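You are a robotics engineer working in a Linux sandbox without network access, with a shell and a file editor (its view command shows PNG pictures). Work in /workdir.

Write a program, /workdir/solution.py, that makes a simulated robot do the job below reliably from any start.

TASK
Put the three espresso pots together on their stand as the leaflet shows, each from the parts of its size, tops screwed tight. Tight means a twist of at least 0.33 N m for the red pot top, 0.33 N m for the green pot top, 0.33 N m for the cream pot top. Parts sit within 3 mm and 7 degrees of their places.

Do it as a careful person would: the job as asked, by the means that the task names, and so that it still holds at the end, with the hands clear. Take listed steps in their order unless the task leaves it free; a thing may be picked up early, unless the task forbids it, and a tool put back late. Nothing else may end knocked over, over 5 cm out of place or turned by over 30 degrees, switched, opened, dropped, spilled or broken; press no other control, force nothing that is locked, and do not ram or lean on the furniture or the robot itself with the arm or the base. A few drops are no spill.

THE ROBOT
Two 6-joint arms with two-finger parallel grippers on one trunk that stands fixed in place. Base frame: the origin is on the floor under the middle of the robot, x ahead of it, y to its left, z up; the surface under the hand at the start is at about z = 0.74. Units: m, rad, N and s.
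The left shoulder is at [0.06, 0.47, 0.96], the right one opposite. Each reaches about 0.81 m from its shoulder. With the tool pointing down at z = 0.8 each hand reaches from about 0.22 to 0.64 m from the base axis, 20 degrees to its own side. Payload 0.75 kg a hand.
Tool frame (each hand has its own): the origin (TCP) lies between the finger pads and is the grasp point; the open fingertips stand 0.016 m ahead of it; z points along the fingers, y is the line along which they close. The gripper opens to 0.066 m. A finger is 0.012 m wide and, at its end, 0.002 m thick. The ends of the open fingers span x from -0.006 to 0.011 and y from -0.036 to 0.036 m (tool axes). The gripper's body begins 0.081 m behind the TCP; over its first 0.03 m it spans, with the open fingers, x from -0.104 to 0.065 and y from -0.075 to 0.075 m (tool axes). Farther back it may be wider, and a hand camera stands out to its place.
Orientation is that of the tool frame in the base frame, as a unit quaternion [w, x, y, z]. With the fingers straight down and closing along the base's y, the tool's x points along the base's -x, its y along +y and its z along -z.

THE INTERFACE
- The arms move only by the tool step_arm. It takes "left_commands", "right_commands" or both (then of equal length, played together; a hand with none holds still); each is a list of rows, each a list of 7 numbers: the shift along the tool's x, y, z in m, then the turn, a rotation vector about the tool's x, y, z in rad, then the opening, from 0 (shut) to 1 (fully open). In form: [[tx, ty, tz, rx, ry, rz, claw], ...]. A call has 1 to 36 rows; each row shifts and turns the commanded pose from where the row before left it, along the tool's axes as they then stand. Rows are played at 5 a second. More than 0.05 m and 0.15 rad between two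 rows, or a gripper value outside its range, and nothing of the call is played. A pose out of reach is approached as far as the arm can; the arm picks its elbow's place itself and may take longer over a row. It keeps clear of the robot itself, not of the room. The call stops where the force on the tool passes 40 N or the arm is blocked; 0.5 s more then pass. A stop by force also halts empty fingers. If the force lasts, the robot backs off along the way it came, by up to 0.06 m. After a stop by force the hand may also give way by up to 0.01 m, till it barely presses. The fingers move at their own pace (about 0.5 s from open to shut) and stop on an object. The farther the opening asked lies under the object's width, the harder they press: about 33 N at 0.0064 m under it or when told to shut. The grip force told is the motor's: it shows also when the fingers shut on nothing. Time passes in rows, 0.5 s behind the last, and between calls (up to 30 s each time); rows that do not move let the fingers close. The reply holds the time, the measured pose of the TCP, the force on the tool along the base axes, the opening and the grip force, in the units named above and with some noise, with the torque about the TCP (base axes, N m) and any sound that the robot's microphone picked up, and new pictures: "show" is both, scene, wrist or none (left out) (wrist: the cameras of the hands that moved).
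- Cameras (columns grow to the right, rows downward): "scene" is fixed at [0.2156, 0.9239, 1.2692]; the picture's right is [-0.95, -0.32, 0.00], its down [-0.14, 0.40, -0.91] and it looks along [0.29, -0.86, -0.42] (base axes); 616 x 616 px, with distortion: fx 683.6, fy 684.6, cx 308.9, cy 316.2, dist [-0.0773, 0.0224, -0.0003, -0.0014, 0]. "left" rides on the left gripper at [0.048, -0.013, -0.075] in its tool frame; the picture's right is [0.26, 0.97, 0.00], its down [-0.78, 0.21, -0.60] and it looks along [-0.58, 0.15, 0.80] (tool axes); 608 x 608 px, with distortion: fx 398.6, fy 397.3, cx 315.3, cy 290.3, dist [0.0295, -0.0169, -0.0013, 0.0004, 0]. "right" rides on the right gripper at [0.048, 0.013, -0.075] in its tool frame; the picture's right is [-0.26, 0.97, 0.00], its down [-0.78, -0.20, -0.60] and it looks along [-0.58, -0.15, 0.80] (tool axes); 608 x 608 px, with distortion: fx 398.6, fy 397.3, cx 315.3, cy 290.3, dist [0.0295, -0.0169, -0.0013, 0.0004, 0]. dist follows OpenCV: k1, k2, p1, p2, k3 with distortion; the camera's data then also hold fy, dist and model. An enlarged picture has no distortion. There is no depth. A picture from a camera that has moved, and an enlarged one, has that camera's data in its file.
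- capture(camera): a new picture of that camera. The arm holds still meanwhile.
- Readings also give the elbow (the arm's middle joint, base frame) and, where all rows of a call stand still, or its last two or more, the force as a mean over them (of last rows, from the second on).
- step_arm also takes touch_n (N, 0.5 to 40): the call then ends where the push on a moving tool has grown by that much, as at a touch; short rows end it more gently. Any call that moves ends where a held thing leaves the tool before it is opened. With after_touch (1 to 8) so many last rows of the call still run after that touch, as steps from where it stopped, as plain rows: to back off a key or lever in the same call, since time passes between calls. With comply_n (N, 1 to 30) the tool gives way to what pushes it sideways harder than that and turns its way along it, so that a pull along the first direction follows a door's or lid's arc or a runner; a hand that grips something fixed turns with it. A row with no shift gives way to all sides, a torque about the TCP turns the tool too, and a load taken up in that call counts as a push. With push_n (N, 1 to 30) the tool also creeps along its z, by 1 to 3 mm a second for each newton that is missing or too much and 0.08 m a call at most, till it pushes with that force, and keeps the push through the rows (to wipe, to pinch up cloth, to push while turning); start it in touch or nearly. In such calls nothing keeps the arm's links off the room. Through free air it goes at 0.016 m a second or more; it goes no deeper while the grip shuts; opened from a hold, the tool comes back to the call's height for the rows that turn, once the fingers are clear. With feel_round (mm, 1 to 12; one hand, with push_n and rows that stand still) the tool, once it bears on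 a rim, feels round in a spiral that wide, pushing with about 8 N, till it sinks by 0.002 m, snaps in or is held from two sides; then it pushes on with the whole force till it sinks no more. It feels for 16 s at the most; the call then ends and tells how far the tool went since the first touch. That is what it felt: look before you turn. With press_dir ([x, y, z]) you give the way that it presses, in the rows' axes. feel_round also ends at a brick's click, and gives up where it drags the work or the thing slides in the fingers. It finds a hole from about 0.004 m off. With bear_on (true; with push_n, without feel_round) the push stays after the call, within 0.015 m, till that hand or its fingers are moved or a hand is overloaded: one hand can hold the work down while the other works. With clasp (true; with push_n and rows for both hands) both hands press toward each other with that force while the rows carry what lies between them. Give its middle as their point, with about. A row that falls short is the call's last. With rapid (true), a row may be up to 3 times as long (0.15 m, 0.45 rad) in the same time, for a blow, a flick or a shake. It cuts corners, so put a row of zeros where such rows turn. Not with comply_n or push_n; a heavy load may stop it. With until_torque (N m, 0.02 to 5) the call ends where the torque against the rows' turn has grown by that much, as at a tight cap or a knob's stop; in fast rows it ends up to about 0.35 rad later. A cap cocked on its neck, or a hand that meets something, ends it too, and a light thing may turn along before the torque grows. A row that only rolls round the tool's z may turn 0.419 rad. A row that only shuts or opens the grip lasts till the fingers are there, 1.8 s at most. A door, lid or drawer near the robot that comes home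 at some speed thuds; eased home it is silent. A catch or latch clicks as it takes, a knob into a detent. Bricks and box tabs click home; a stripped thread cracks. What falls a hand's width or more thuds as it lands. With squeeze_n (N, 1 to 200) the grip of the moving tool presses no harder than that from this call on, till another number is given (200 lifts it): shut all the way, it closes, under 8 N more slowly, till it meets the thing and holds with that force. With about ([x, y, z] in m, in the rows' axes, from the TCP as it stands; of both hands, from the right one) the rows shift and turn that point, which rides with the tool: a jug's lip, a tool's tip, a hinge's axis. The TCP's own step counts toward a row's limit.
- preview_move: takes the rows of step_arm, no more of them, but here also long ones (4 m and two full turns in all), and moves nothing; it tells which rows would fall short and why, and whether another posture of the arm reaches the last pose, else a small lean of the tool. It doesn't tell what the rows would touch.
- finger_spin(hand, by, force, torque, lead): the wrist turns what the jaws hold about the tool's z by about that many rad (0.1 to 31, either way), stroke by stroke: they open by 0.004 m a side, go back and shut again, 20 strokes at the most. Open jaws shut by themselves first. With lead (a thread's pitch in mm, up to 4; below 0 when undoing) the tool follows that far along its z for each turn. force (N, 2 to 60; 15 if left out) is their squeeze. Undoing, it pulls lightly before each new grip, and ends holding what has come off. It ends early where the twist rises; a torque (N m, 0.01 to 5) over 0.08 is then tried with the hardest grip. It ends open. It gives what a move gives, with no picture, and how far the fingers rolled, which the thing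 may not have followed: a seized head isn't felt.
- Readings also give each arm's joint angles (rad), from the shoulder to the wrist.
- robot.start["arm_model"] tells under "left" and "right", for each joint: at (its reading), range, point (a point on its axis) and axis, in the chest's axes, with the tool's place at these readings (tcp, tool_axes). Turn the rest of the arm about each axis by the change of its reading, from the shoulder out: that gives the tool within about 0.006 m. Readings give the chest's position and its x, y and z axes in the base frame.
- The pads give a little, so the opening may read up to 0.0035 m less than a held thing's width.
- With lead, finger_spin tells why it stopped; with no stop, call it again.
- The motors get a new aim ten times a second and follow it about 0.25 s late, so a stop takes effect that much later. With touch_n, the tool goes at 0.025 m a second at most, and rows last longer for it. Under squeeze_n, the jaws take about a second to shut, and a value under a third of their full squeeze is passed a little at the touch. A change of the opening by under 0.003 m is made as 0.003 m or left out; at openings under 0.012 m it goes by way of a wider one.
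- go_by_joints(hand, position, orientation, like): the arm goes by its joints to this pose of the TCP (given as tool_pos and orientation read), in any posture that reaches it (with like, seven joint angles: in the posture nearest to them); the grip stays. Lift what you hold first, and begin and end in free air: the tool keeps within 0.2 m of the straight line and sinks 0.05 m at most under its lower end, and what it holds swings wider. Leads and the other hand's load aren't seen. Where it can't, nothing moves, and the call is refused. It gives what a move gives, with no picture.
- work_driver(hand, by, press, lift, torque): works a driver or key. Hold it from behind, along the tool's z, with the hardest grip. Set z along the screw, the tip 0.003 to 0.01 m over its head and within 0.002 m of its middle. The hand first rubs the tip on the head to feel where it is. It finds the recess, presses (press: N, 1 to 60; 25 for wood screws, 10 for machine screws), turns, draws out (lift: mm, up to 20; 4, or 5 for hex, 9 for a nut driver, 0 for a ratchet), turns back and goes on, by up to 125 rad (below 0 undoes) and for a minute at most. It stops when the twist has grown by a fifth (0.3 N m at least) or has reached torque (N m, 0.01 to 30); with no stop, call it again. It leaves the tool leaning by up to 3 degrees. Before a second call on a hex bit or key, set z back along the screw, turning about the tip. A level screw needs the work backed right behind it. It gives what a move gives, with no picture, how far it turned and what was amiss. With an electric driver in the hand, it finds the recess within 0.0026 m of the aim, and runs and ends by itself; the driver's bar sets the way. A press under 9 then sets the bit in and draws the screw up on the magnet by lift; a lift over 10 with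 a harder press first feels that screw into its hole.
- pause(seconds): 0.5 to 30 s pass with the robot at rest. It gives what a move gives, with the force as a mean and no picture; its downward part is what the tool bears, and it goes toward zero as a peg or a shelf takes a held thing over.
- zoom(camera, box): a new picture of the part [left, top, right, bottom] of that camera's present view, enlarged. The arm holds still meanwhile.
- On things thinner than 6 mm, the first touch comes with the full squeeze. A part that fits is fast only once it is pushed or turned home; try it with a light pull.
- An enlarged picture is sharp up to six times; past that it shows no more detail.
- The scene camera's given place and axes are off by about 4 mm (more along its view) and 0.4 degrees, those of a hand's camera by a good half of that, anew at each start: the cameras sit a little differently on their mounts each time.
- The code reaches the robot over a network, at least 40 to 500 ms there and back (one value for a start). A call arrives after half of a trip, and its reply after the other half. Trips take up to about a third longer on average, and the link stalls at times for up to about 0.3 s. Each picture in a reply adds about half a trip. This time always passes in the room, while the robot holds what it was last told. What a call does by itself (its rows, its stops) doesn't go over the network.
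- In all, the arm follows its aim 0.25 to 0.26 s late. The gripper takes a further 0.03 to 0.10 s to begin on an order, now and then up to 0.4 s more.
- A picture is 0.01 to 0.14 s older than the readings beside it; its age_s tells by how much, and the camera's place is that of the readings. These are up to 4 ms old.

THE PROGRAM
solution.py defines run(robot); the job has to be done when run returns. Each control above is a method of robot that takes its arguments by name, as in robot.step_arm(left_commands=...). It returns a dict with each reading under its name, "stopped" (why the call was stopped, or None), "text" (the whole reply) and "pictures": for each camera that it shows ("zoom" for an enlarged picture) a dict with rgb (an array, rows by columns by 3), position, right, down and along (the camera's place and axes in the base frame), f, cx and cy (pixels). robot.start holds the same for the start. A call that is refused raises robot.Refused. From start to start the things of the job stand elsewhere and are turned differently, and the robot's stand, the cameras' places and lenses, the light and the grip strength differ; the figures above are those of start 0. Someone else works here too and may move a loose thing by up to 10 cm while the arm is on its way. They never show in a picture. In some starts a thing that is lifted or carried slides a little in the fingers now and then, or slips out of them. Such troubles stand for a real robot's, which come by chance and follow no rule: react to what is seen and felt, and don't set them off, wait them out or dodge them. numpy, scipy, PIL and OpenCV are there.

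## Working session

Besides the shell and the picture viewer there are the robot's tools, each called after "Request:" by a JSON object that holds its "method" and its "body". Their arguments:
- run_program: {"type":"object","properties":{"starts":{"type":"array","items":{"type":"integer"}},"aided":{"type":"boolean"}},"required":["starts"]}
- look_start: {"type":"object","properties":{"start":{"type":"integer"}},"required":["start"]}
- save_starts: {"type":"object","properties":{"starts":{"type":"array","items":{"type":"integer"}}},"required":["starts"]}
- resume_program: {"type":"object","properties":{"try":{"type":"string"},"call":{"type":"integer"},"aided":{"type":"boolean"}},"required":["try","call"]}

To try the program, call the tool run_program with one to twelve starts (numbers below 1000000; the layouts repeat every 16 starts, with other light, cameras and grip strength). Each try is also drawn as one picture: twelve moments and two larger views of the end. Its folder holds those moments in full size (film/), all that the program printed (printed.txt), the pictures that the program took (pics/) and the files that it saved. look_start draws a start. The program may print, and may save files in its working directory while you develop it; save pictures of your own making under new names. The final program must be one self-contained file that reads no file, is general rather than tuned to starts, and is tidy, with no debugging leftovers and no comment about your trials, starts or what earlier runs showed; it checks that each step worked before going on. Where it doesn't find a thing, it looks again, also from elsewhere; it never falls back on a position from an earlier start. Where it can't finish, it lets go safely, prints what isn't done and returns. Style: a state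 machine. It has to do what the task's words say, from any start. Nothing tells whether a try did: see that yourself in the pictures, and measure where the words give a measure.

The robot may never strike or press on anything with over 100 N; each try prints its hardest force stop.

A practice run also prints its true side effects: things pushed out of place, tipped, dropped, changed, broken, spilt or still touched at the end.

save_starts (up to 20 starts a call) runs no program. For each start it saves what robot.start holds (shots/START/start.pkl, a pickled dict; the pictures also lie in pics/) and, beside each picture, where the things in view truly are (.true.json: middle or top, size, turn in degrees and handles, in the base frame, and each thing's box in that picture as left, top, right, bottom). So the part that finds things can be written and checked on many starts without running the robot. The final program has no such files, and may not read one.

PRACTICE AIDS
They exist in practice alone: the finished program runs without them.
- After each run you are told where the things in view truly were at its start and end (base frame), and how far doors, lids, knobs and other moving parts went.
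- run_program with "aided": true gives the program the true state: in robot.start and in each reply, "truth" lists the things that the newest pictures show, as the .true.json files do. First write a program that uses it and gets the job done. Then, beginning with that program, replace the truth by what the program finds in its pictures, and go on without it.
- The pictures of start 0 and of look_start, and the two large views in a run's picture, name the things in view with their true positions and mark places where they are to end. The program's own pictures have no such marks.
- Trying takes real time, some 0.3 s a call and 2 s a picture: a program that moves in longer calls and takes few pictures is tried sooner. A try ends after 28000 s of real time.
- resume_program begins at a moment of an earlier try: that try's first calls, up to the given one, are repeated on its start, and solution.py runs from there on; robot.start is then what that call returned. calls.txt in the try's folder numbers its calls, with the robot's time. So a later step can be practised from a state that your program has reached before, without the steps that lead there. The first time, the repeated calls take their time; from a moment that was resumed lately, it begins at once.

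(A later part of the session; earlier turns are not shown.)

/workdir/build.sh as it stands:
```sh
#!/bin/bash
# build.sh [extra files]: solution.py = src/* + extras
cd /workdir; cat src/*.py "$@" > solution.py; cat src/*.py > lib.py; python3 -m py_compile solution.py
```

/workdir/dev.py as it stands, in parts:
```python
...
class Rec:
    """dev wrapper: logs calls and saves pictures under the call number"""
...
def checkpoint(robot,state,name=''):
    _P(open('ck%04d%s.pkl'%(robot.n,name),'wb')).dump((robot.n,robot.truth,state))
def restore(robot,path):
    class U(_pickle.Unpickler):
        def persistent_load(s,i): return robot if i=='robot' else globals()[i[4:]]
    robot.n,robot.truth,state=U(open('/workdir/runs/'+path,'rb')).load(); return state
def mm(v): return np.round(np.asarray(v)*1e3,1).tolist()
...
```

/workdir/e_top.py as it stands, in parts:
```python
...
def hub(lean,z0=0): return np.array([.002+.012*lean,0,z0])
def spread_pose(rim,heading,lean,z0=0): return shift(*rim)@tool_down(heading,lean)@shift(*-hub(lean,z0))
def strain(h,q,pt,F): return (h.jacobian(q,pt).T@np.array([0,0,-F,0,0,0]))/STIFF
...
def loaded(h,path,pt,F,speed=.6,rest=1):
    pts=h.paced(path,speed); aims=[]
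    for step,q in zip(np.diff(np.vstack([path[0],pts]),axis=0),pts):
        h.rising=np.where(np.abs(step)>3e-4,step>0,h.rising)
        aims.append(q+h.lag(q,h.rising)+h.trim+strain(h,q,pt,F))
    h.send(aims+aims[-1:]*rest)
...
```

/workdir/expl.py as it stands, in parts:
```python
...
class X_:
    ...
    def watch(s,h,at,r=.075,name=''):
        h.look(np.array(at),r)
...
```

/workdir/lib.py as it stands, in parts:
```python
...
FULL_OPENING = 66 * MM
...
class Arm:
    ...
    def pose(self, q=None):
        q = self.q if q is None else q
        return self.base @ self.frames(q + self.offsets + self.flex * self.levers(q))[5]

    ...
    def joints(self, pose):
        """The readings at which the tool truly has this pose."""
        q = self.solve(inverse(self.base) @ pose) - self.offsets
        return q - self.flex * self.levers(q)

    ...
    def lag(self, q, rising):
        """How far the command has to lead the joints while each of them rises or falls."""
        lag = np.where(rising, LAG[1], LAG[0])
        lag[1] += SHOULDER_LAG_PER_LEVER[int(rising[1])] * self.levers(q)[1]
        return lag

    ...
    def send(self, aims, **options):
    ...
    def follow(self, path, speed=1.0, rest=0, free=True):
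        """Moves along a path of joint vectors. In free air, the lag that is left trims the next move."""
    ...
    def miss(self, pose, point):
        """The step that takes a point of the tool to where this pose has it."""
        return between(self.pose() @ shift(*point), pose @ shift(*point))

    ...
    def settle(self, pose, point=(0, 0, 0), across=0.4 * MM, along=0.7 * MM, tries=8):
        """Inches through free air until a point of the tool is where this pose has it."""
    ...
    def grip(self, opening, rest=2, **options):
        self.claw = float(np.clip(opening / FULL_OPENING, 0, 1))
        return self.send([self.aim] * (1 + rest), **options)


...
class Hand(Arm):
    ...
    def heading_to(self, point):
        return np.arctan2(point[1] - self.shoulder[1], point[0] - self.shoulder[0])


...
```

```bash
cd /workdir; cat dev.py expl.py e_top.py exp.py
```

```text
import json as _json, pickle as _pickle, time as _time
np.set_printoptions(precision=4, suppress=True, linewidth=200)
class Rec:
    """dev wrapper: logs calls and saves pictures under the call number"""
    def __init__(s, robot, n=0):
        s.robot=robot; s.n=n; s.start=robot.start; s.Refused=robot.Refused; s.log=open('log.jsonl','w'); s.truth={}
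        s.note(robot.start)
    def note(s,r):
        for t in r.get('truth',[]) or []: s.truth[t['name']]=dict(t,n=s.n)
    def __getattr__(s,name):
        def call(**kw):
            s.n+=1
            r=getattr(s.robot,name)(**kw); s.note(r)
            d={k:v for k,v in r.items() if k not in('pictures','text','chest axes','chest position')}
            d.update(n=s.n,call=name,kw={k:(len(v) if 'commands' in k else v) for k,v in kw.items()})
            if name not in('step_arm','capture','zoom','pause','go_by_joints') or r.get('stopped') or len(kw)>1: d['text']=r.get('text')
            s.log.write(_json.dumps(d,default=str)+'\n'); s.log.flush()
            return r
        return call
def dump(name,obj): _pickle.dump(obj,open(name+'.pkl','wb'))
def savepic(robot,pic,name,**extra):
    d=dict(pic,**extra); d['rgb']=cv2.imencode('.png',pic['rgb'][...,::-1],[cv2.IMWRITE_PNG_COMPRESSION,1])[1].tobytes()
    dump('p%04d_%s'%(robot.n,name),d)
import sys as _sys, copy as _copy
_send=Arm.send
def _logged(self,aims,**o):
    q0=self.q.copy()
    try: return _send(self,aims,**o)
    finally:
        with open('lag.jsonl','a') as f: f.write(_json.dumps([self.robot.n,self.side,len(aims),q0.tolist(),self.q.tolist(),self.aim.tolist(),0,self.rising.tolist(),self.opening])+'\n')
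Arm.send=_logged
_view_of=Hand.view_of
def _saved(self,p):
    v=_view_of(self,p); v.n=self.robot.n
    savepic(self.robot,p,self.side,side=self.side,q=self.q,opening=self.opening,pose=v.pose,tool=self.pose()); return v
Hand.view_of=_saved
class _P(_pickle.Pickler):
    def persistent_id(s,o):
        if isinstance(o,Rec): return 'robot'
        if isinstance(o,type) and globals().get(o.__name__) is o and o.__module__==__name__: return 'cls:'+o.__name__
        if callable(o) and getattr(o,'__module__',None)==__name__ and globals().get(getattr(o,'__name__','')) is o: return 'cls:'+o.__name__
def checkpoint(robot,state,name=''):
    _P(open('ck%04d%s.pkl'%(robot.n,name),'wb')).dump((robot.n,robot.truth,state))
def restore(robot,path):
    class U(_pickle.Unpickler):
        def persistent_load(s,i): return robot if i=='robot' else globals()[i[4:]]
    robot.n,robot.truth,state=U(open('/workdir/runs/'+path,'rb')).load(); return state
def mm(v): return np.round(np.asarray(v)*1e3,1).tolist()
def scenezoom(robot,at,r,name='scene'):
    p=robot.scene; v=View(p,camera_pose(p)); half=int(np.clip(r*v.scale(np.array(at)),51,300)); c,w=np.clip(v.project(np.array(at)),half,v.size-half).astype(int).tolist()
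    Z_=robot.zoom(camera='scene',box=[c-half,w-half,c+half,w+half])['pictures']['zoom']
    cv2.imwrite('z%04d_%s.png'%(robot.n,name),Z_['rgb'][...,::-1])

_inch=Arm.inch
def _inch2(self,step,point,scale):
    a=apply(self.pose(),point); q=self.aim.copy(); _inch(self,step,point,scale)
    with open('inch.txt','a') as f: print(self.robot.n,'want',mm(step[:3]),'got',mm(apply(self.pose(),point)-a),'dq',mm(self.aim-q),self.reply[self.side+'_force'],file=f)
Arm.inch=_inch2
SHAPES=dict(boiler=boiler_shape,basket=basket_shape,gasket=gasket_shape,disc=disc_shape,top=top_shape,lid=lid_shape)
SZ={'small':0,'medium':1,'large':2,'red':0,'green':1,'cream':2}
class Part:
    def __init__(s,kind,size,pose): s.kind,s.size,s.pose,s.shape=kind,size,pose,SHAPES[kind](size)
class X_:
    shut=0;wall=0;held_view=None
    def __init__(s,robot):
        s.robot=robot; T=dict(robot.truth); s.scene=robot.start['pictures']['scene']
        s.hands=hands=[Hand(robot,x) for x in('left','right')]
        st=T['pot stand']; stand=shift(*st['centre'][:2],TABLE)@turn(Z,st['yaw']*DEG)
        for h in hands:
            h.synchronise(); s.park(h); h.find_mount(robot.capture(camera=h.side)['pictures'][h.side])
        cal=Calibration(hands,stand)
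        for h in hands:
            az=h.heading_to(stand[:3,3])
            for k,(dist,lean,roll,side) in enumerate([(.33,0,0,0),(.25,.1,-1.,0),(.22,.4,-2.2,0),(.22,.35,0,.3),(.22,.35,0,-.3),(.25,.1,1.,0),(.22,.4,2.2,0)]):
                for extra in np.arange(0,.9,.05):
                    P=h.facing(cal.stand[:3,3],dist,tool_down(az,lean+extra)@turn(X,side)@turn(Z,roll))
                    if h.margin(h.joints(P))>.08:break
                else: continue
                P[2,3]=max(P[2,3],.87)
                if h.margin(h.joints(P))<0: continue
                s.go(h,P); v=h.look()
                f=Fit(Stand(),slid(Stand(),cal.stand,[v],.03)[0],[.02]*3+[.06]*3,[v],np.array([10,7,5,3,2,1.5])*MM)
                if f.support>.45: cal.add(v,f);cal.solve()
                else: print('bad stand view',f.support)
            s.park(h)
        s.stand=cal.stand; G=cal.stand@inverse(stand); s.parts={}
        for n,t in T.items():
            if n!='pot stand':
                s.parts[n.split()[-1],SZ[n.split()[0]]]=Part(n.split()[-1],SZ[n.split()[0]],G@shift(*t['centre'][:2],t['foot_top_z'][0])@turn(Z,t['yaw']*DEG+.314))
    def go(s,h,P,rest=1): h.follow(np.linspace(h.q,h.joints(P),20),rest=rest)
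    def park(s,h): s.go(h,shift(.3,-h.mirror*.47,1.03)@tool_down(0),0)
    def seat(s,k): return s.stand@shift(*Stand.SEATS[k],Stand.DECK)
    def grasp(s,pose,height,heading,lean): return shift(*apply(pose,[0,0,height]))@tool_down(heading,lean)@shift(y=s.wall)@shift(*-Fingers.TIP)
    def measure(s,h,part,reach=.012,spread=(.005,.005,.002,.003,.003,.3),hiders=(),pose=None):
        pose=part.pose if pose is None else pose
        v=h.look(apply(pose,[0,0,part.shape.height*.7]),part.shape.radius+.02)
        P=max((slid(part.shape,pose@turn(Z,a),[v],reach,hiders) for a in((0,.157,.314,.471) if part.kind in('boiler','top','lid') else(0,))),key=lambda f:f[1])[0]
        return Fit(part.shape,P,spread,[v],np.array([1.5,1,.6,.5])*MM,hiders)
    def held(s,h,part,v,spread=(.002,.0005,.002,.01,.05,.05)):
        T=h.pose();P=T@part.grip
        f=Fit(part.shape,P,spread,[v],np.array([3,2,1,.6,.5])*MM,axes=T[:3,:3])
        print('  held',v.n,'sup %.2f'%f.support,mm(between(part.grip,inverse(T)@f.pose)),'tilt %.1f'%(tilt_of(f.pose)/DEG),'open',mm(h.opening))
        part.grip=inverse(T)@f.pose
    def pick(s,h,part,height,width,lean,squeeze,heading=None):
        heading=h.heading_to(part.pose[:3,3]) if heading is None else heading
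        h.claw=min(1,(width+.014)/FULL_OPENING)
        G=s.grasp(part.pose,height,heading,lean); over=part.shape.height-height
        s.go(h,shift(z=.92-G[2,3])@G,0); h.glide(shift(z=over+.03)@G,rest=1)
        f=s.measure(h,part); print(part.kind,part.size,'call',s.robot.n,'sup %.2f'%f.support,mm(between(part.pose,f.pose))); part.pose=f.pose
        G=s.grasp(part.pose,height,heading,lean)
        h.glide(shift(z=over+.005)@G,speed=.4); h.settle(shift(z=over+.005)@G,Fingers.TIP,across=.001,along=.002)
        h.glide(G,speed=.15); h.settle(G,Fingers.TIP,across=.001,along=.0008)
        e=between(G,h.pose())
        try: h.grip(s.shut,rest=0,squeeze_n=squeeze)
        except Trouble as e: print(e)
        part.grip=inverse(h.pose())@part.pose; c=apply(part.grip,[0,0,height]); part.grip=shift(y=-c[1]-s.wall)@part.grip
        print('  at',mm(e),'after',mm(between(G,h.pose())[:3]),'open',mm(h.opening),h.reply[h.side+'_grasp_force'])
        h.glide(shift(z=.02)@G,speed=.3); h.glide(shift(z=.93-G[2,3])@G)
    def tool_for(s,h,part,target,heading):
        P=shift(*target[:3,3])@inverse(part.grip); d=wrapped(heading-np.arctan2(-P[0,1],P[1,1]))
        return shift(*target[:3,3])@turn(Z,d)@inverse(part.grip)
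    def plan(s,h,a,b):
        def best(p,lean):
            az=h.heading_to(p)
            for d in(0,.3,-.3,.6,-.6,.9,-.9,1.2,-1.2):
                if all(h.margin(h.joints(shift(*p)@shift(z=dz)@tool_down(az+d,lean)))>.15 for dz in(0,.04,.93-p[2])): return az+d
        for lean in np.arange(0,1.2,.05):
            x,y=best(a,lean),best(b,lean)
            if x is not None and y is not None: print('lean %.2f'%lean); return lean,x,y
    def transfer(s,h,b,height,width,squeeze,target,below,entry,end,hover=.02):
        seat=s.seat(b.size)@shift(z=target) if below is None else shift(*apply(below.pose,[0,0,target]))
        lean,a0,az=s.plan(h,apply(b.pose,[0,0,height]),apply(seat,[0,0,height]))
        s.pick(h,b,height+.003*np.sin(lean),width,lean,squeeze,a0)
        G=s.tool_for(h,b,seat,az)
        s.go(h,shift(z=.93-G[2,3])@G,0); h.glide(shift(z=entry+hover)@G,speed=.5,rest=1)
        v=h.look() if below is None else h.look(apply(seat,[0,0,entry+hover/2]),.06)
        s.held(h,b,v,(.002,.0005,.002,.01,.15,.05) if not s.wall else (.003,.001,.003,.1,.1,.1)); b.pose=h.pose()@b.grip
        if below is None:
            f=Fit(Stand(),s.stand,[.003,.003,.001,.002,.002,.01],[v],np.array([3,2,1,.8])*MM,[p for p in s.parts.values() if p.kind=='boiler'])
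            new=f.pose@shift(*Stand.SEATS[b.size],Stand.DECK)
        else:
            f=Fit(below.shape,slid(below.shape,below.pose,[v],.004,[b])[0],[.003,.003,.0005,.002,.002,.05],[v],np.array([1.5,1,.6,.5])*MM,[b]); new=shift(*apply(f.pose,[0,0,target]))
        print('  target',f.count,'%.2f'%f.support,mm(between(seat,new)[:3])); seat=new
        G=s.tool_for(h,b,seat,az); pt=b.grip[:3,3]
        h.glide(shift(z=entry)@G,speed=.3); ok=h.settle(shift(z=entry)@G,pt,across=.0005,along=.0015)
        print('  above',ok,mm((h.pose()@b.grip)[:3,3]-seat[:3,3]))
        h.sink(shift(z=end)@G,pt); print('  down',s.robot.n,mm((h.pose()@b.grip)[:3,3]-seat[:3,3]),h.reply[h.side+'_force'])
        scenezoom(s.robot,apply(seat,[0,0,height]),.05,b.kind+'_held')
        h.grip(max(h.opening+.008,.013),rest=0); h.glide(shift(z=.03)@G,speed=.3,rest=1)
        scenezoom(s.robot,apply(seat,[0,0,height]),.05,b.kind+'_left')
        f=s.measure(h,b,pose=seat@turn(Z,yaw_of(inverse(seat)@G@b.grip)),spread=(.003,.003,.002,.05,.05,.3));b.pose=f.pose; print('  placed %.2f'%f.support,mm(b.pose[:3,3]-seat[:3,3]),'tilt %.1f'%(tilt_of(f.pose)/DEG))
        h.glide(shift(z=.93-G[2,3])@G)
    def spin_to(s,h,centre,angle,n=6):
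        P=h.pose(); return [shift(*centre)@turn(Z,angle*k/n)@shift(*-np.array(centre))@P for k in range(1,n+1)]
    def pinch(s,h,boiler,heading,lean):
        h.claw=1; G=s.grasp(boiler.pose,boiler.shape.height-.002+.0048*np.sin(lean),heading,lean)
        h.glide(shift(z=.025)@G); h.settle(shift(z=.02)@G,Fingers.TIP,across=.001,along=.004); h.glide(G,speed=.2); h.settle(G,Fingers.TIP,across=.001,along=.001)
        h.grip(0,rest=0,squeeze_n=6); print('  pinch',mm(h.opening)); h.grip(.066,rest=0); h.glide(shift(z=.035)@G,speed=.4,rest=1)
    def watch(s,h,at,r=.075,name=''):
        h.look(np.array(at),r)
    def say(s,h,tag=''):
        r=h.reply;print(tag,s.robot.n,'tcp',mm(h.pose()[:3,3]),'q6 %.2f'%h.q[5],'F',r[h.side+'_force'],'T',r[h.side+'_wrist_torque'],'op',mm(h.opening),r[h.side+'_grasp_force'],r['stopped'] or '', [l for l in r['text'].split('\n') if not l.startswith(('left','right','chest','time'))])
STIFF=np.array([43,275,280,10,37,12.])
def hub(lean,z0=0): return np.array([.002+.012*lean,0,z0])
def spread_pose(rim,heading,lean,z0=0): return shift(*rim)@tool_down(heading,lean)@shift(*-hub(lean,z0))
def strain(h,q,pt,F): return (h.jacobian(q,pt).T@np.array([0,0,-F,0,0,0]))/STIFF
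def wrench(h,pt):
    e=h.aim-h.q-h.lag(h.q,h.rising)-h.trim
    J=h.jacobian(h.q,pt); return np.linalg.solve(J.T,e*STIFF)
def loaded(h,path,pt,F,speed=.6,rest=1):
    pts=h.paced(path,speed); aims=[]
    for step,q in zip(np.diff(np.vstack([path[0],pts]),axis=0),pts):
        h.rising=np.where(np.abs(step)>3e-4,step>0,h.rising)
        aims.append(q+h.lag(q,h.rising)+h.trim+strain(h,q,pt,F))
    h.send(aims+aims[-1:]*rest)
def rep(h,t,G,pt):
    r=h.reply; S=h.side
    print(t,h.robot.n,'off',mm(-h.miss(G,pt)[:3]),np.round(-h.miss(G,pt)[3:]*1e3).astype(int).tolist(),'w',np.round(wrench(h,pt),2).tolist(),'F',r[S+'_force'],'Tz',r[S+'_wrist_torque'][2],'op',mm(h.opening))

def side_watch(s,o,p,dist=.27):
    for lean in np.arange(1.1,0,-.05):
        for d in(0,.3,-.3):
            W=o.facing(p,dist,tool_down(o.heading_to(p)+d,lean))
            if min(o.margin(o.joints(W)),o.margin(o.joints(shift(z=.08)@W)))>.03 and W[2,3]>.86:
                print('watch',lean,d,mm(W[:3,3])); s.go(o,shift(z=.08)@W); o.glide(W); return
def wall_grip(size,facet,pitch,flip,depth=.014):
    H=.062+.008*size; slope=np.arctan(6.8/(45+8*size)); r=(.0308+.004*size-.00105)*np.cos(np.pi/10)-depth*np.tan(slope)
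    return turn(Z,np.pi/10+facet*np.pi/5)@shift(r,0,H-depth)@turn(Y,slope)@turn(Z,flip*np.pi/2)@shift(x=.008*np.sin(pitch))@tool_down(0,pitch)@shift(*-Fingers.TIP)
def sight(s,h,part,orient,dist=.14,**kw):
    c=apply(part.pose,[0,0,part.shape.height*.7]); V=h.facing(c,dist,orient); return V
def run(robot):
    robot=Rec(robot); s=restore(robot,'030_start0/ck0461.pkl'); robot.scene=s.scene
    P=s.parts; h,o=s.hands; k=2; b=P['top',k]; bo=P['boiler',k]; c=bo.pose[:3,3]; H=b.shape.height
    b.pose=shift(*c)@shift(z=bo.shape.height-.003)@turn(Z,yaw_of(h.pose()@b.grip))
    lean=.68; half=.42; az=h.heading_to(c); pt=hub(lean); h.claw=.036/FULL_OPENING
    rim=apply(b.pose,[0,0,H])
    V=h.facing(rim-[0,0,.02],.15,tool_down(az,lean-.2)); h.glide(shift(z=.03)@h.pose(),speed=.5); s.go(h,V)
    f=s.measure(h,b,spread=(.003,.003,.003,.03,.03,.3)); print('top',f.support,mm(between(b.pose,f.pose))); b.pose=f.pose; rim=apply(b.pose,[0,0,H])
    G=spread_pose(rim,az+half,lean); print(h.joints(G),h.joints(spread_pose(rim,az,lean)))
    h.glide(shift(z=.035)@G,speed=.7); h.settle(shift(z=.025)@G,pt,across=.001,along=.006,tries=3); h.glide(G,speed=.2); h.settle(G,pt,across=.001,along=.002,tries=3); rep(h,'in',G,pt)
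    s.rim=rim; checkpoint(robot,s)
    def arc(a,b_): return h.joints(np.array([spread_pose(rim,az+x,lean) for x in np.linspace(a,b_,9)]))
    for n in range(3):
        h.grip(.066,rest=1); rep(h,'spread',G,pt); s.watch(o,c+[0,0,.07],.1)
        q=h.joints(G)
        for F in(10,20):
            h.send([q+h.lag(q,h.rising)+h.trim+strain(h,q,pt,F)]*2); rep(h,'press',G,pt)
        s.watch(o,c+[0,0,.07],.1)
        for a,b_ in((half,0),(0,-half)):
            loaded(h,arc(a,b_),pt,20); rep(h,'turn',spread_pose(rim,az+b_,lean),pt); s.watch(o,c+[0,0,.07],.1)
        q=arc(-half,-half)[0]; h.send([q+h.lag(q,h.rising)+h.trim]*2); rep(h,'relieved',spread_pose(rim,az-half,lean),pt)
        h.grip(.036,rest=1); h.follow(arc(-half,half),rest=1); rep(h,'back',G,pt); h.settle(G,pt,across=.001,along=.002,tries=3); rep(h,'in',G,pt)
    checkpoint(robot,s)
```

View /workdir/start0/pics/000_scene.png

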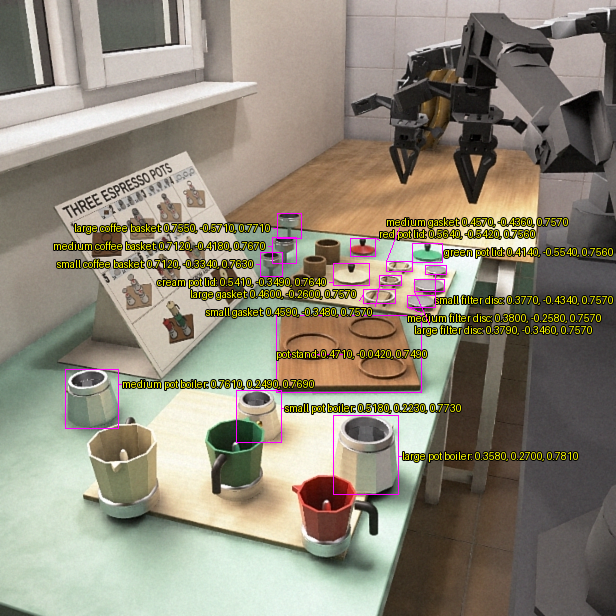

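```bash
cd /workdir; cat runs/034_start0/printed.txt; cat leans.py; python3 leans.py; cat mock.py zs.py truth.py dv.py
```

```text
top 0.4736542330535597 [-1.3, 1.5, 1.3, 6.0, 3.4, -46.4]
[-0.8936  0.9448  0.7325  0.4022  0.9268 -0.6106] [-0.8104  0.8732  0.87    0.0046  0.7557  0.0504]
in 470 off [-0.2, 0.2, 0.2] [1, -5, -8] w [0.0, 0.0, -0.0, 0.0, 0.0, -0.0] F [19.6, -23.8, -0.9] Tz 0.13 op 35.9
spread 471 off [0.1, -0.8, 11.2] [-13, -19, -7] w [32.5, -40.21, 1.03, 6.73, 5.61, 3.02] F [5.9, -8.9, -1.8] Tz 0.02 op 65.2
press 473 off [-5.0, 0.7, 6.9] [-26, 27, 7] w [89.01, -110.92, 1.6, 19.17, 15.75, 7.84] F [11.5, -14.6, 10.1] Tz -0.07 op 62.5
press 474 off [-7.3, 1.9, 7.9] [-39, 59, 8] w [93.2, -115.97, -10.34, 19.98, 15.85, 7.63] F [3.9, 1.3, 16.7] Tz -0.34 op 63.1
turn 476 off [-7.6, 3.9, 7.9] [1, 40, 31] w [45.89, -46.35, -23.3, 6.44, 6.59, -0.84] F [11.0, -14.5, 17.3] Tz 0.09 op 63.3
turn 478 off [-2.8, 6.4, 9.5] [56, -30, 9] w [91.43, -80.25, -15.7, 12.82, 15.42, -6.46] F [-22.4, 13.8, 24.1] Tz 0.26 op 63.8
relieved 480 off [2.2, 0.3, 9.9] [-7, -8, 7] w [-15.7, 14.01, -9.05, -3.54, -3.09, 1.07] F [-16.5, 14.7, 5.4] Tz -0.07 op 63.6
back 482 off [-0.3, 1.5, 1.9] [2, 0, -5] w [0.0, 0.0, -0.0, 0.0, 0.0, -0.0] F [-15.2, 20.5, -1.7] Tz -0.15 op 36.1
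in 484 off [-0.4, -0.0, -0.2] [-3, 2, -6] w [0.0, 0.0, -0.0, 0.0, 0.0, -0.0] F [-15.0, 17.9, 1.1] Tz 0.15 op 36.1
spread 485 off [0.4, -3.6, 7.6] [-17, -13, -9] w [-17.82, 22.57, -6.67, -3.83, -3.48, -1.69] F [-4.2, 4.6, 5.5] Tz -0.01 op 61.7
press 487 off [-1.7, -1.1, 5.7] [-24, 22, 2] w [-1.66, 0.7, -15.64, -0.45, -1.4, 0.26] F [-9.3, 14.5, 14.9] Tz -0.27 op 61.0
press 488 off [-3.9, -0.3, 5.0] [-46, 59, 21] w [-9.48, 9.58, -29.5, -2.38, -3.57, -0.33] F [6.0, -2.4, 28.7] Tz 0.02 op 60.4
turn 490 off [-6.2, 4.0, 7.6] [9, 28, 14] w [36.7, -37.65, -24.22, 4.98, 4.95, -0.37] F [14.5, -17.2, 16.3] Tz -0.02 op 63.3
turn 492 off [-1.3, 4.2, 8.1] [66, -46, -15] w [-16.64, 17.9, -35.1, -6.07, -4.09, 0.47] F [-18.9, 10.7, 21.4] Tz 0.05 op 62.1
relieved 494 off [3.4, -0.1, 10.5] [-12, -12, 2] w [-38.18, 33.12, -12.53, -6.93, -6.89, 3.04] F [1.7, -2.2, 8.2] Tz -0.11 op 64.8
back 496 off [-0.6, -2.3, 6.3] [-9, -1, -8] w [0.0, 0.0, -0.0, 0.0, 0.0, -0.0] F [-8.0, 11.1, 1.9] Tz -0.01 op 35.9
in 499 off [0.3, 1.5, -2.0] [9, 6, 11] w [0.0, 0.0, -0.0, 0.0, 0.0, -0.0] F [-13.3, 18.3, -0.9] Tz -0.15 op 35.7
spread 500 off [0.9, 1.2, 0.1] [10, 0, 7] w [-5.17, 6.3, -1.88, -1.13, -1.04, -0.43] F [-0.8, 1.0, 3.0] Tz 0.05 op 53.6
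press 502 off [-1.5, 0.7, 3.3] [-8, 20, 2] w [-9.4, 10.75, -16.4, -2.39, -2.84, -0.61] F [1.0, 1.1, 16.3] Tz -0.04 op 58.0
press 503 off [-2.8, 1.7, 3.5] [-16, 44, -4] w [-7.71, 6.63, -28.39, -1.97, -3.23, 0.18] F [10.8, -8.4, 25.1] Tz -0.14 op 58.5
turn 505 off [-8.6, 3.4, 4.8] [11, 38, 17] w [37.62, -38.25, -23.25, 5.1, 5.15, -0.53] F [13.8, -17.5, 13.9] Tz 0.11 op 58.7
turn 507 off [-2.5, 8.2, 6.7] [67, -34, -4] w [87.26, -76.95, -15.8, 12.25, 14.71, -5.86] F [-3.2, -2.1, 26.4] Tz 0.01 op 62.3
relieved 509 off [3.5, 1.9, 8.2] [0, -20, 2] w [14.43, -12.73, -2.45, 1.75, 2.4, -1.18] F [-9.5, 9.3, 2.5] Tz -0.11 op 62.3
back 511 off [-0.2, 2.1, 0.7] [-4, 5, -2] w [0.0, 0.0, -0.0, 0.0, 0.0, -0.0] F [-13.8, 18.1, -0.4] Tz -0.14 op 36.3
in 513 off [0.5, -0.4, 0.3] [-1, 0, -16] w [0.0, 0.0, -0.0, 0.0, 0.0, -0.0] F [-15.6, 18.3, 0.0] Tz 0.08 op 36.3
from dv import *
from truth import truth
A=[Arm(R0,s) for s in('left','right')]
for i in range(16):
    t=truth(i)['pot stand']; S=shift(*t['centre'][:2],TABLE)@turn(Z,t['yaw']*DEG); out=''
    for k in range(3):
        p=apply(S,[*Stand.SEATS[k],.012+.104+.016*k]); res=[]
        for a in A:
            az=np.arctan2(p[1]-a.shoulder[1],p[0]-a.shoulder[0]); r=[]
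            for half in(0,18,36):
                ok=[l for l in np.arange(0,1.3,.02) if all(a.margin(a.joints(shift(*p)@shift(z=dz)@tool_down(az+d*DEG,l)))>.08 for d in(-half,0,half) for dz in(0,.03))]
                r.append(int(ok[0]/DEG) if ok else 99)
            res.append(r)
        res.sort(); out+='  %-12s %-12s|'%tuple(res)
    print('%2d'%i,out)
 0   [0, 0, 0]    [1, 1, 1]   |  [0, 0, 0]    [37, 40, 50]|  [19, 20, 25] [29, 30, 37]|
 1   [0, 0, 0]    [46, 51, 99]|  [0, 0, 0]    [10, 11, 13]|  [0, 0, 0]    [46, 50, 99]|
 2   [0, 0, 0]    [0, 0, 0]   |  [6, 6, 8]    [27, 28, 35]|  [0, 0, 0]    [32, 34, 41]|
 3   [16, 17, 20] [42, 45, 99]|  [0, 0, 0]    [19, 20, 24]|  [5, 5, 6]    [24, 25, 29]|
 4   [0, 0, 0]    [34, 36, 46]|  [4, 4, 5]    [99, 99, 99]|  [9, 10, 11]  [20, 21, 26]|
 5   [0, 0, 0]    [34, 36, 45]|  [0, 0, 0]    [6, 6, 8]   |  [17, 18, 21] [35, 37, 45]|
 6   [21, 22, 27] [99, 99, 99]|  [37, 40, 49] [46, 50, 99]|  [9, 10, 11]  [32, 34, 41]|
 7   [0, 0, 0]    [50, 99, 99]|  [28, 29, 36] [34, 36, 44]|  [34, 36, 45] [99, 99, 99]|
 8   [0, 0, 0]    [30, 32, 38]|  [8, 9, 10]   [46, 50, 99]|  [8, 9, 10]   [10, 10, 12]|
 9   [0, 0, 0]    [99, 99, 99]|  [21, 22, 27] [25, 26, 32]|  [36, 38, 49] [99, 99, 99]|
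10   [8, 9, 10]   [10, 10, 12]|  [0, 0, 0]    [42, 45, 99]|  [14, 16, 18] [52, 99, 99]|
11   [0, 0, 0]    [29, 32, 38]|  [36, 40, 49] [46, 51, 99]|  [10, 10, 12] [32, 34, 41]|
12   [4, 4, 4]    [16, 17, 20]|  [0, 0, 0]    [36, 38, 48]|  [24, 25, 30] [43, 46, 99]|
13   [0, 0, 0]    [24, 25, 29]|  [0, 0, 0]    [16, 17, 20]|  [20, 21, 26] [30, 32, 40]|
14   [2, 3, 3]    [13, 14, 17]|  [0, 0, 0]    [56, 99, 99]|  [17, 18, 21] [53, 99, 99]|
15   [0, 0, 0]    [0, 0, 0]   |  [16, 16, 19] [18, 19, 22]|  [0, 0, 0]    [32, 33, 41]|
"""python3 mock.py RUN CALL : dry-runs solution.py against ideal arms and blank pictures"""
import sys,os,json,runpy,pickle,numpy as np
sys.path.insert(0,'/workdir'); import lib
from lib import *
class Mock:
    class Refused(Exception): pass
    def __init__(s,start,reply=None):
        s.start=start; s.arms={k:Arm(s,k) for k in('left','right')}; s.t=0
        for k,a in s.arms.items():
            if reply: a.read(reply)
            a.cmd=a.frames(a.q)[5]
    def reply(s):
        r=dict(stopped=None,text='',pictures={},time_s=s.t)
        for k,a in s.arms.items():
            q=np.zeros(7);q[REAL_JOINTS]=a.q*a.signs
            r.update({k+'_joint angles':q.tolist(),k+'_tool_pos':a.frames(a.q)[5][:3,3].tolist(),k+'_opening':a.opening,k+'_force':[0,0,0],k+'_wrist_torque':[0,0,0],k+'_grasp_force':0})
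        return r
    def step_arm(s,**kw):
        for k,a in s.arms.items():
            rows=kw.get(k+'_commands',[]); assert len(rows)<=36
            for r in rows:
                r=np.array(r);assert length(r[:3])<=.05 and (length(r[3:6])<=.15 or abs(r[5])<.42) and 0<=r[6]<=1,r
                a.cmd=a.cmd@nudged(np.eye(4),r[:6]);a.opening=max(r[6]*.066,.005);s.t+=.2
                q=a.solve(a.cmd)
                if not np.isnan(q).any(): a.q=q
        return s.reply()
    def pic(s,c): return dict(s.start['pictures'][c],rgb=np.full((608,608,3),128,np.uint8))
    def capture(s,camera): return dict(pictures={camera:s.pic(camera)})
    def zoom(s,camera,box): return dict(pictures={'zoom':s.pic(camera)})
    def __getattr__(s,n): return lambda **kw:s.reply()
if __name__=='__main__':
    L=[json.loads(l) for l in open('/workdir/runs/%s/log.jsonl'%sys.argv[1])]
    r=[l for l in L if l['n']<=int(sys.argv[2]) and 'left_opening' in l][-1]
    os.makedirs('/tmp/mock',exist_ok=True);os.chdir('/tmp/mock')
    runpy.run_path('/workdir/solution.py')['run'](Mock(pickle.load(open('/workdir/shots/0/start.pkl','rb')),r))
from dv import *
run=sys.argv[1] if len(sys.argv)>1 else sorted(glob.glob('runs/*'))[-1]
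a,b=(int(sys.argv[2]),int(sys.argv[3])) if len(sys.argv)>3 else (0,9999)
fs=sorted([f for f in glob.glob(run+'/z[0-9]*.png')+glob.glob(run+'/p[0-9]*.pkl') if a<=int(os.path.basename(f)[1:5])<=b],key=lambda f:os.path.basename(f)[1:5])
if len(sys.argv)>4: fs=[f for f in fs if os.path.basename(f)[0] in sys.argv[4]]
n=len(fs);c=6 if n>16 else 5 if n>12 else 4
sheet([np.array(Image.open(f).convert('RGB')) if f.endswith('png') else loadpic(f)['rgb'] for f in fs],c,1600//c,labels=[f.split('/')[-1][:-4] for f in fs])
import json,numpy as np
def truth(i):
    names={}
    for c in ['scene','left','right']:
        for t in json.load(open(f'/workdir/shots/{i}/pics/000_{c}.true.json'))['things']: names[t['name']]=t
    return names
from lib import *
import pickle,json,glob,os,sys
from PIL import Image
np.set_printoptions(precision=3,suppress=True,linewidth=200)
def oldpic(path):
    d=json.load(open(path.replace('.png','.json'))); d['rgb']=np.array(Image.open(path).convert('RGB')); return d
def loadpic(f):
    d=pickle.load(open(f,'rb')); d['rgb']=cv2.imdecode(np.frombuffer(d['rgb'],np.uint8),1)[...,::-1].copy(); return d
def drawo(o,pose=None,im=None,k=1,col=(255,0,0)):
    v=o.view
    if im is None: im=cv2.resize(v.rgb,None,fx=k,fy=k,interpolation=cv2.INTER_CUBIC)
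    px=o.pixels if pose is None else v.project(apply(pose,o.local))
    m=o.misses(pose) if pose is not None else o.offsets
    for u,s,e in zip((px+.5)*k-.5,o.strengths,m):
        cv2.circle(im,(int(u[0]*16),int(u[1]*16)),12,(0,0,255) if (s>2 and abs(e)<1.2) else col,-1,cv2.LINE_AA,4)
    return im
def sheet(ims,cols,size=None,out='v/a.png',labels=None):
    if size: ims=[cv2.resize(i,(size,int(size*i.shape[0]/i.shape[1])),interpolation=cv2.INTER_AREA if size<i.shape[1] else cv2.INTER_CUBIC) for i in ims]
    h=max(i.shape[0] for i in ims);w=max(i.shape[1] for i in ims);R=(len(ims)+cols-1)//cols
    M=np.zeros((h*R,w*cols,3),np.uint8)
    for k,i in enumerate(ims):
        M[k//cols*h:k//cols*h+i.shape[0],k%cols*w:k%cols*w+i.shape[1]]=i
        if labels is not None:
            cv2.putText(M,str(labels[k]),(k%cols*w+3,k//cols*h+13),0,.45,(0,0,0),3);cv2.putText(M,str(labels[k]),(k%cols*w+3,k//cols*h+13),0,.45,(255,255,0))
    Image.fromarray(M).save(out)
class R0: start=pickle.load(open('/workdir/shots/0/start.pkl','rb'))
```

```bash
cd /workdir; sed -i 's/^STIFF=.*/STIFF=np.array([170,275,280,75,75,14.])/' e_top.py
cat > exp.py <<'E'
def run(robot):
    robot=Rec(robot); s=restore(robot,'034_start0/ck0470.pkl'); robot.scene=s.scene
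    P=s.parts; h,o=s.hands; k=2; b=P['top',k]; bo=P['boiler',k]; c=bo.pose[:3,3]; H=b.shape.height
    lean=.68; half=.42; az=h.heading_to(c); pt=hub(lean); rim=s.rim
    def arc(a,b_): return h.joints(np.array([spread_pose(rim,az+x,lean) for x in np.linspace(a,b_,9)]))
    def rp(t,G):
        r=h.reply; e=h.aim-h.q-h.lag(h.q,h.rising)-h.trim
        print(t,robot.n,'off',mm(-h.miss(G,pt)[:3]),np.round(-h.miss(G,pt)[3:]*1e3).astype(int).tolist(),'e',np.round(e*1e3).astype(int).tolist(),'Fz',r['left_force'][2],'Tz',r['left_wrist_torque'][2],'op',mm(h.opening))
    for n in range(6):
        G=spread_pose(rim,az+half,lean); q=h.joints(G)
        h.claw=.052/FULL_OPENING; h.send([q+h.lag(q,h.rising)+h.trim+strain(h,q,pt,F) for F in(0,0,5,10)])
        h.claw=.058/FULL_OPENING; h.send([q+h.lag(q,h.rising)+h.trim+strain(h,q,pt,F) for F in(18,24,24)]); rp('press',G)
        s.watch(o,c+[0,0,.07],.1)
        loaded(h,arc(half,-half),pt,24); rp('turn',spread_pose(rim,az-half,lean)); s.watch(o,c+[0,0,.07],.1)
        q=arc(-half,-half)[0]; h.claw=.052/FULL_OPENING; h.send([q+h.lag(q,h.rising)+h.trim+strain(h,q,pt,F) for F in(12,0,0)])
        h.grip(.034,rest=1); rp('free',spread_pose(rim,az-half,lean))
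        h.follow(arc(-half,half),rest=1); h.settle(G,pt,across=.001,along=.002,tries=2); rp('in',G)
    s.watch(o,c+[0,0,.07],.1)
    checkpoint(robot,s)
E
./build.sh dev.py expl.py e_top.py exp.py; python3 mock.py 034_start0 470 | tail -3
```

```text
turn 524 off [-9.7, 17.3, -64.1] [110, 80, -4] e [-3, -14, 5, -19, -3, 12] Fz 0 Tz 0 op 58.0
free 527 off [3.1, 3.0, -8.1] [19, 2, 9] e [-2, -18, 14, -21, -7, 14] Fz 0 Tz 0 op 34.0
in 530 off [-4.6, 5.1, -37.3] [42, 35, -3] e [0, -15, 0, 0, 0, 0] Fz 0 Tz 0 op 34.0
```

Request:
{"method": "resume_program", "body": {"try": "034_start0", "call": 470, "aided": true}}

```text
start 0: the program crashed; ended at 645 s after 11 calls; force stops 1, the hardest at 40 N; side effects: none; picture: runs/035_start0/film.png
truly, at the start (base frame, m): pot stand middle [0.471, -0.042, 0.749], turned -71.0 degrees; small pot boiler middle [0.518, 0.223, 0.773], turned -152.0 degrees; small coffee basket middle [0.712, -0.334, 0.763], turned -54.0 degrees; small gasket middle [0.459, -0.348, 0.757], turned -91.0 degrees; small filter disc middle [0.377, -0.434, 0.757], turned -91.0 degrees; red pot lid middle [0.564, -0.542, 0.756], turned -92.0 degrees; medium pot boiler middle [0.761, 0.249, 0.769], turned 99.0 degrees; medium coffee basket middle [0.712, -0.418, 0.767], turned 77.0 degrees; medium gasket middle [0.457, -0.436, 0.757], turned -91.0 degrees; medium filter disc middle [0.38, -0.258, 0.757], turned -91.0 degrees; green pot lid middle [0.414, -0.554, 0.756], turned 140.0 degrees; large pot boiler middle [0.358, 0.27, 0.781], turned -4.0 degrees; large coffee basket middle [0.755, -0.571, 0.771], turned 111.0 degrees; large gasket middle [0.46, -0.26, 0.757], turned -91.0 degrees; large filter disc middle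 [0.379, -0.346, 0.757], turned -91.0 degrees; cream pot lid middle [0.541, -0.349, 0.764], turned -91.0 degrees
truly, at the end (base frame, m): pot stand middle [0.471, -0.042, 0.749], turned -71.0 degrees; small pot boiler middle [0.395, 0.009, 0.777], turned -178.0 degrees; small coffee basket middle [0.396, 0.01, 0.783], turned -4.0 degrees; small gasket middle [0.396, 0.01, 0.805], turned -49.0 degrees; small filter disc middle [0.395, 0.009, 0.806], turned -77.0 degrees; red pot lid middle [0.564, -0.542, 0.756], turned -92.0 degrees; medium pot boiler middle [0.761, 0.249, 0.769], turned 99.0 degrees; medium coffee basket middle [0.712, -0.418, 0.767], turned 77.0 degrees; medium gasket middle [0.457, -0.436, 0.757], turned -91.0 degrees; medium filter disc middle [0.381, -0.258, 0.757], turned -91.0 degrees; green pot lid middle [0.414, -0.554, 0.756], turned 140.0 degrees; large pot boiler middle [0.521, -0.024, 0.785], turned -54.0 degrees; cream pot lid middle [0.541, -0.349, 0.764], turned -91.0 degrees; red pot top middle [0.365, 0.392, 0.779], turned -179.0 degrees; green pot top middle [0.499, 0.347, 0.783], turned 89.0 degrees; cream pot top middle [0.515, -0.03, 0.853], turned -138.0 degrees
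press 472 off [-2.6, 3.0, 0.5] [2, 7, 6] e [0, 76, 4, -20, 31, 8] Fz 14.5 Tz -0.05 op 52.1
turn 474 off [-2.4, 2.6, 0.0] [16, 0, 1] e [3, 71, 16, 2, 25, 7] Fz 19.0 Tz 0.19 op 52.2
free 477 off [1.9, 3.2, -3.6] [7, 0, 7] e [-4, -1, -8, -6, 4, 3] Fz -1.6 Tz 0.12 op 34.8
in 479 off [0.4, -0.3, -0.6] [-1, 0, -11] e [0, 0, 0, 0, 0, 0] Fz -1.2 Tz -0.03 op 34.8
Traceback (most recent call last):
  File "solution.py", line 914, in run
    h.claw=.058/FULL_OPENING; h.send([q+h.lag(q,h.rising)+h.trim+strain(h,q,pt,F) for F in(18,24,24)]); rp('press',G)
                              ~~~~~~^^^^^^^^^^^^^^^^^^^^^^^^^^^^^^^^^^^^^^^^^^^^^^^^^^^^^^^^^^^^^^^^^^
  File "solution.py", line 740, in _logged
    try: return _send(self,aims,**o)
                ~~~~~^^^^^^^^^^^^^^^
  File "solution.py", line 203, in send
    raise Trouble(f"the {self.side} arm was stopped: {reply['stopped']}")
<run_path>.Trouble: the left arm was stopped: stopped in row 3 (left hand): the force on the tool passed its limit at 40 N (the readings are from after the stop); the commanded pose is now the measured one
```

```bash
cd /workdir; python3 - <<'E'
import json
for l in open('runs/035_start0/log.jsonl'):
    d=json.loads(l)
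    if 'left_force' in d: print(d['n'],d['left_force'],d['left_wrist_torque'],d['left_opening'],d['left_grasp_force'],d['left_joint angles'])
E
python3 zs.py
```

```text
471 [4.9, -6.0, 1.7] [-0.18, -0.26, -0.2] 0.0519 0.0 [0.894, 0.935, 0.0, 0.749, -0.403, 0.923, 0.614]
472 [13.2, -16.9, 14.5] [0.04, 0.06, -0.05] 0.0521 0.0 [0.894, 0.927, 0.0, 0.763, -0.403, 0.923, 0.62]
474 [-15.6, 11.0, 19.0] [-0.05, -0.56, 0.19] 0.0522 0.0 [0.73, 0.93, 0.0, 0.754, 0.38, 0.925, -0.707]
476 [-9.0, 7.1, 4.6] [0.28, 0.37, -0.1] 0.0464 0.1 [0.728, 0.942, 0.0, 0.744, 0.391, 0.923, -0.709]
477 [-19.3, 15.6, -1.6] [-0.26, -0.25, 0.12] 0.0348 0.1 [0.723, 0.944, 0.0, 0.744, 0.389, 0.918, -0.712]
478 [-14.4, 19.9, -1.8] [-0.3, -0.11, -0.15] 0.0348 0.1 [0.89, 0.932, 0.0, 0.75, -0.394, 0.916, 0.602]
479 [-16.3, 20.6, -1.2] [-0.18, -0.21, -0.03] 0.0348 0.0 [0.892, 0.944, 0.0, 0.737, -0.394, 0.918, 0.597]
480 [9.7, -13.1, 14.8] [0.39, 0.26, 0.19] 0.0509 0.0 [0.895, 0.946, 0.0, 0.735, -0.4, 0.93, 0.606]
481 [-5.8, 6.9, 0.4] [-0.13, -0.19, -0.13] 0.054 0.1 [0.895, 0.937, 0.0, 0.745, -0.403, 0.925, 0.607]
```

View /workdir/v/a.png

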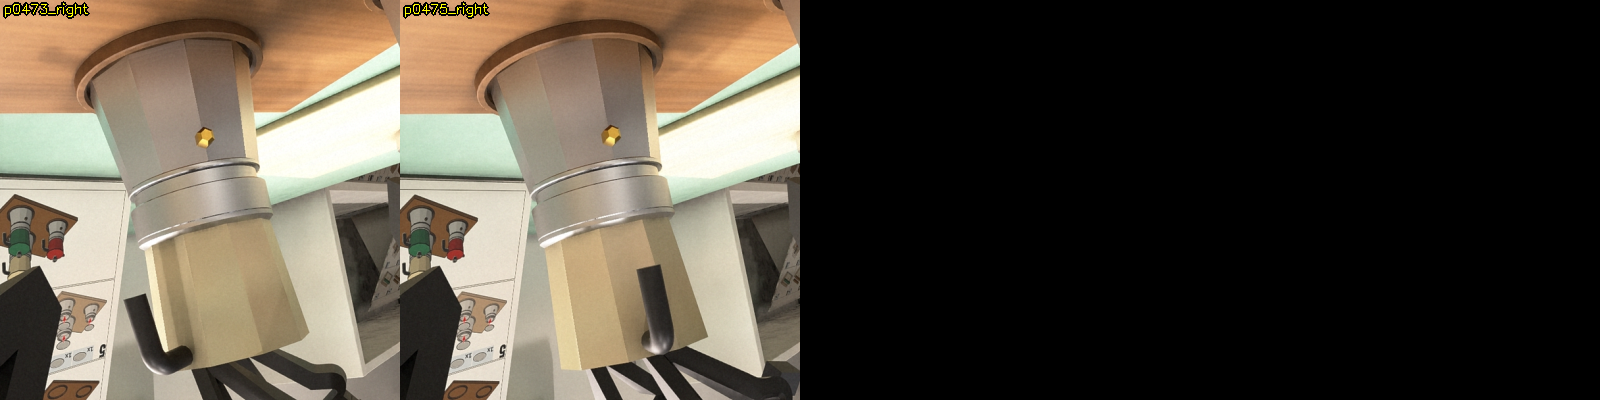

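```bash
cd /workdir; cat tq.py; python3 tq.py 035_start0 470 481;  python3 tq.py 034_start0 466 484; cat runs/035_start0/inch.txt
```

```text
import sys,json,pickle
from lib import *
np.set_printoptions(precision=2,suppress=True,linewidth=200)
class R: start=pickle.load(open('shots/0/start.pkl','rb'))
run=sys.argv[1]; a0,a1=int(sys.argv[2]),int(sys.argv[3])
L={l['n']:l for l in map(json.loads,open('runs/%s/log.jsonl'%run))}
for n,side,k,q0,q,aim,*_ in map(json.loads,open('runs/%s/lag.jsonl'%run)):
    if a0<=n<=a1:
        a=Arm(R,side); r=L[n]; J=a.jacobian(np.array(q))
        print(n,'e',(np.array(aim)-q)*1e3,'dq',(np.array(q)-q0)*1e3,'tau',J.T@np.r_[r[side+'_force'],r[side+'_wrist_torque']])
print(np.array(q),J)
471 e [ -2.17 -20.57  -1.37  -0.98  -0.25  -6.85] dq [-0.16 -2.42  2.73 -2.16  8.   -7.  ] tau [-0.64 -1.95 -2.48  0.28 -1.83  0.11]
472 e [ -2.18  22.35   5.05 -12.05  16.21  -1.38] dq [ 0.01 -8.67 13.31  0.09 -0.38 -6.  ] tau [ -1.59 -11.08  -9.92   1.    -4.97   0.05]
474 e [ 4.39 67.15  9.04  8.08 13.81  1.4 ] dq [ 164.09    3.51   -8.08 -782.94    2.65 1327.  ] tau [ -2.42 -12.1   -4.36  -1.     1.08   0.15]
476 e [  2.02  -3.83 -14.57   0.88 -11.72  -0.31] dq [  2.36  12.22 -10.29 -10.94  -2.41   2.  ] tau [-1.26 -1.89  0.85 -0.32  2.03 -0.08]
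477 e [ -1.95  -4.85 -14.3   -0.84  -6.97  -3.31] dq [ 3.97  1.03 -0.27  1.72 -4.76  3.  ] tau [-2.11  2.39  5.12  0.07  4.06 -0.  ]
478 e [ -6.46   1.97 -25.07   9.09   9.04 -10.64] dq [ -165.89   -11.69     6.44   783.2     -1.66 -1314.  ] tau [ 2.26  2.42  5.14 -0.16  4.06 -0.03]
479 e [ -4.36  -6.21 -11.21   0.55  -4.94  -1.39] dq [ -2.1   11.86 -13.85   0.06   1.2    5.  ] tau [ 1.75  2.22  5.25 -0.16  4.33 -0.03]
480 e [-3.33 17.96  0.67 -5.2   3.17 -6.4 ] dq [-3.39  1.42 -2.01  5.94 12.24 -9.  ] tau [ -1.26 -10.64  -8.6    0.96  -3.67   0.02]
481 e [0. 0. 0. 0. 0. 0.] dq [-1.15 -8.63 10.78  2.66 -4.46 -1.  ] tau [0.29 0.07 1.35 0.01 1.24 0.07]
[-0.9   0.94  0.75  0.4   0.93 -0.61] [[ 0.49 -0.04 -0.12  0.12 -0.07  0.  ]
 [ 0.47  0.05  0.15  0.09  0.16 -0.  ]
 [-0.   -0.68 -0.4   0.06 -0.09  0.  ]
 [ 0.    0.78  0.78  0.62  0.75  0.57]
 [ 0.    0.62  0.62 -0.78  0.54 -0.21]
 [ 1.    0.    0.   -0.11  0.39 -0.8 ]]
466 e [ -2.4   -8.04  -4.36   8.92 -17.48 -13.05] dq [ -0.23  30.38 -25.13   1.9   -3.88  -8.  ] tau [ 1.38  1.98  4.77 -0.2   4.61 -0.  ]
467 e [-2.39 -9.45 -2.9   6.86 -8.29 -7.05] dq [-0.01  1.41 -1.46  2.06 -0.22 -6.  ] tau [ 1.09  1.58  3.87 -0.1   3.54  0.03]
468 e [ -2.33 -11.17   0.37   6.92 -10.16  -9.05] dq [-0.06  1.72 -3.26 -0.06  8.    2.  ] tau [ 1.15  2.07  4.86 -0.26  4.42 -0.  ]
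469 e [ -2.54 -56.86   6.53  10.61 -18.44  -9.84] dq [  0.16 -12.02 100.95  22.02 -91.12 -38.  ] tau [-1.42 -0.54 -4.67  0.06 -4.49 -0.04]
470 e [ -2.26 -54.37   1.48   7.64 -15.24  -9.84] dq [ -0.28  -2.49  15.35   9.01 -19.46   0.  ] tau [-1.55 -0.96 -5.2   0.15 -4.75 -0.01]
471 e [ -0.69 -36.1   -4.32   0.87  -9.66  -2.84] dq [ -1.58 -18.26   5.8    6.77  -5.57  -7.  ] tau [-1.31  0.71 -1.21 -0.2  -1.62 -0.01]
473 e [ -5.61  -0.13 -12.92 -13.89   9.83  -9.91] dq [  4.86  -4.6    8.48 -47.    15.29   3.  ] tau [-1.3  -7.83 -7.58  0.93 -4.1   0.22]
474 e [-13.25  30.59   1.33 -28.85  21.12 -29.35] dq [  7.64  -6.25  -0.15 -43.84  12.    19.  ] tau [  2.17 -11.57  -7.21   2.07  -2.01   0.53]
476 e [ 4.94 21.26 17.5   5.09  2.85 37.  ] dq [  69.06  -62.33  122.24 -318.23 -139.06  599.  ] tau [ -1.25 -12.4  -10.62  -0.94  -4.64  -0.45]
478 e [15.94 80.27  1.11 30.29 17.39 41.4 ] dq [  72.41   60.95 -126.13 -309.71  143.28  660.  ] tau [ -4.34 -14.94  -4.79  -2.45   2.13  -0.51]
480 e [  0.11   5.61   4.03  -1.   -17.79   5.69] dq [ 15.83  25.69 -31.17 -82.08 -12.02  36.  ] tau [-1.37 -2.31  2.07 -0.2   3.41 -0.  ]
481 e [ 0.24 -6.81 -1.34 -4.02 -6.97 -1.31] dq [ -0.13  12.42   5.37   3.02 -10.82   7.  ] tau [ 0.18 -2.94 -2.22 -0.17 -0.73  0.04]
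482 e [ -3.71  -0.9  -19.8    3.22   2.3   -8.64] dq [ -166.44   -10.77    14.14   785.9      5.07 -1314.  ] tau [ 2.14  2.39  5.24 -0.24  4.18 -0.05]
483 e [ -3.51   0.65 -19.82  -0.7   -9.64  -5.64] dq [-0.2   2.32  0.02 -0.06 -1.15 -3.  ] tau [ 2.2   1.73  4.75 -0.06  4.29  0.  ]
484 e [ -3.37  -0.76 -16.44   3.26 -13.6   -8.64] dq [-0.15  3.13 -3.38 -3.97 -4.    3.  ] tau [ 1.28  1.03  4.34 -0.12  4.18 -0.  ]
[-0.89  0.94  0.74  0.39  0.92 -0.59] [[ 0.49 -0.04 -0.12  0.12 -0.07  0.  ]
 [ 0.47  0.05  0.15  0.09  0.16 -0.  ]
 [-0.   -0.68 -0.4   0.06 -0.09  0.  ]
 [ 0.    0.78  0.78  0.62  0.75  0.57]
 [ 0.    0.63  0.63 -0.77  0.55 -0.21]
 [ 1.    0.    0.   -0.11  0.38 -0.8 ]]
479 want [-0.3, -1.9, -2.0] got [0.1, -2.2, -2.6] dq [0.0, 3.7, 0.0, -8.5, -12.8, 14.2] [-16.3, 20.6, -1.2]
```

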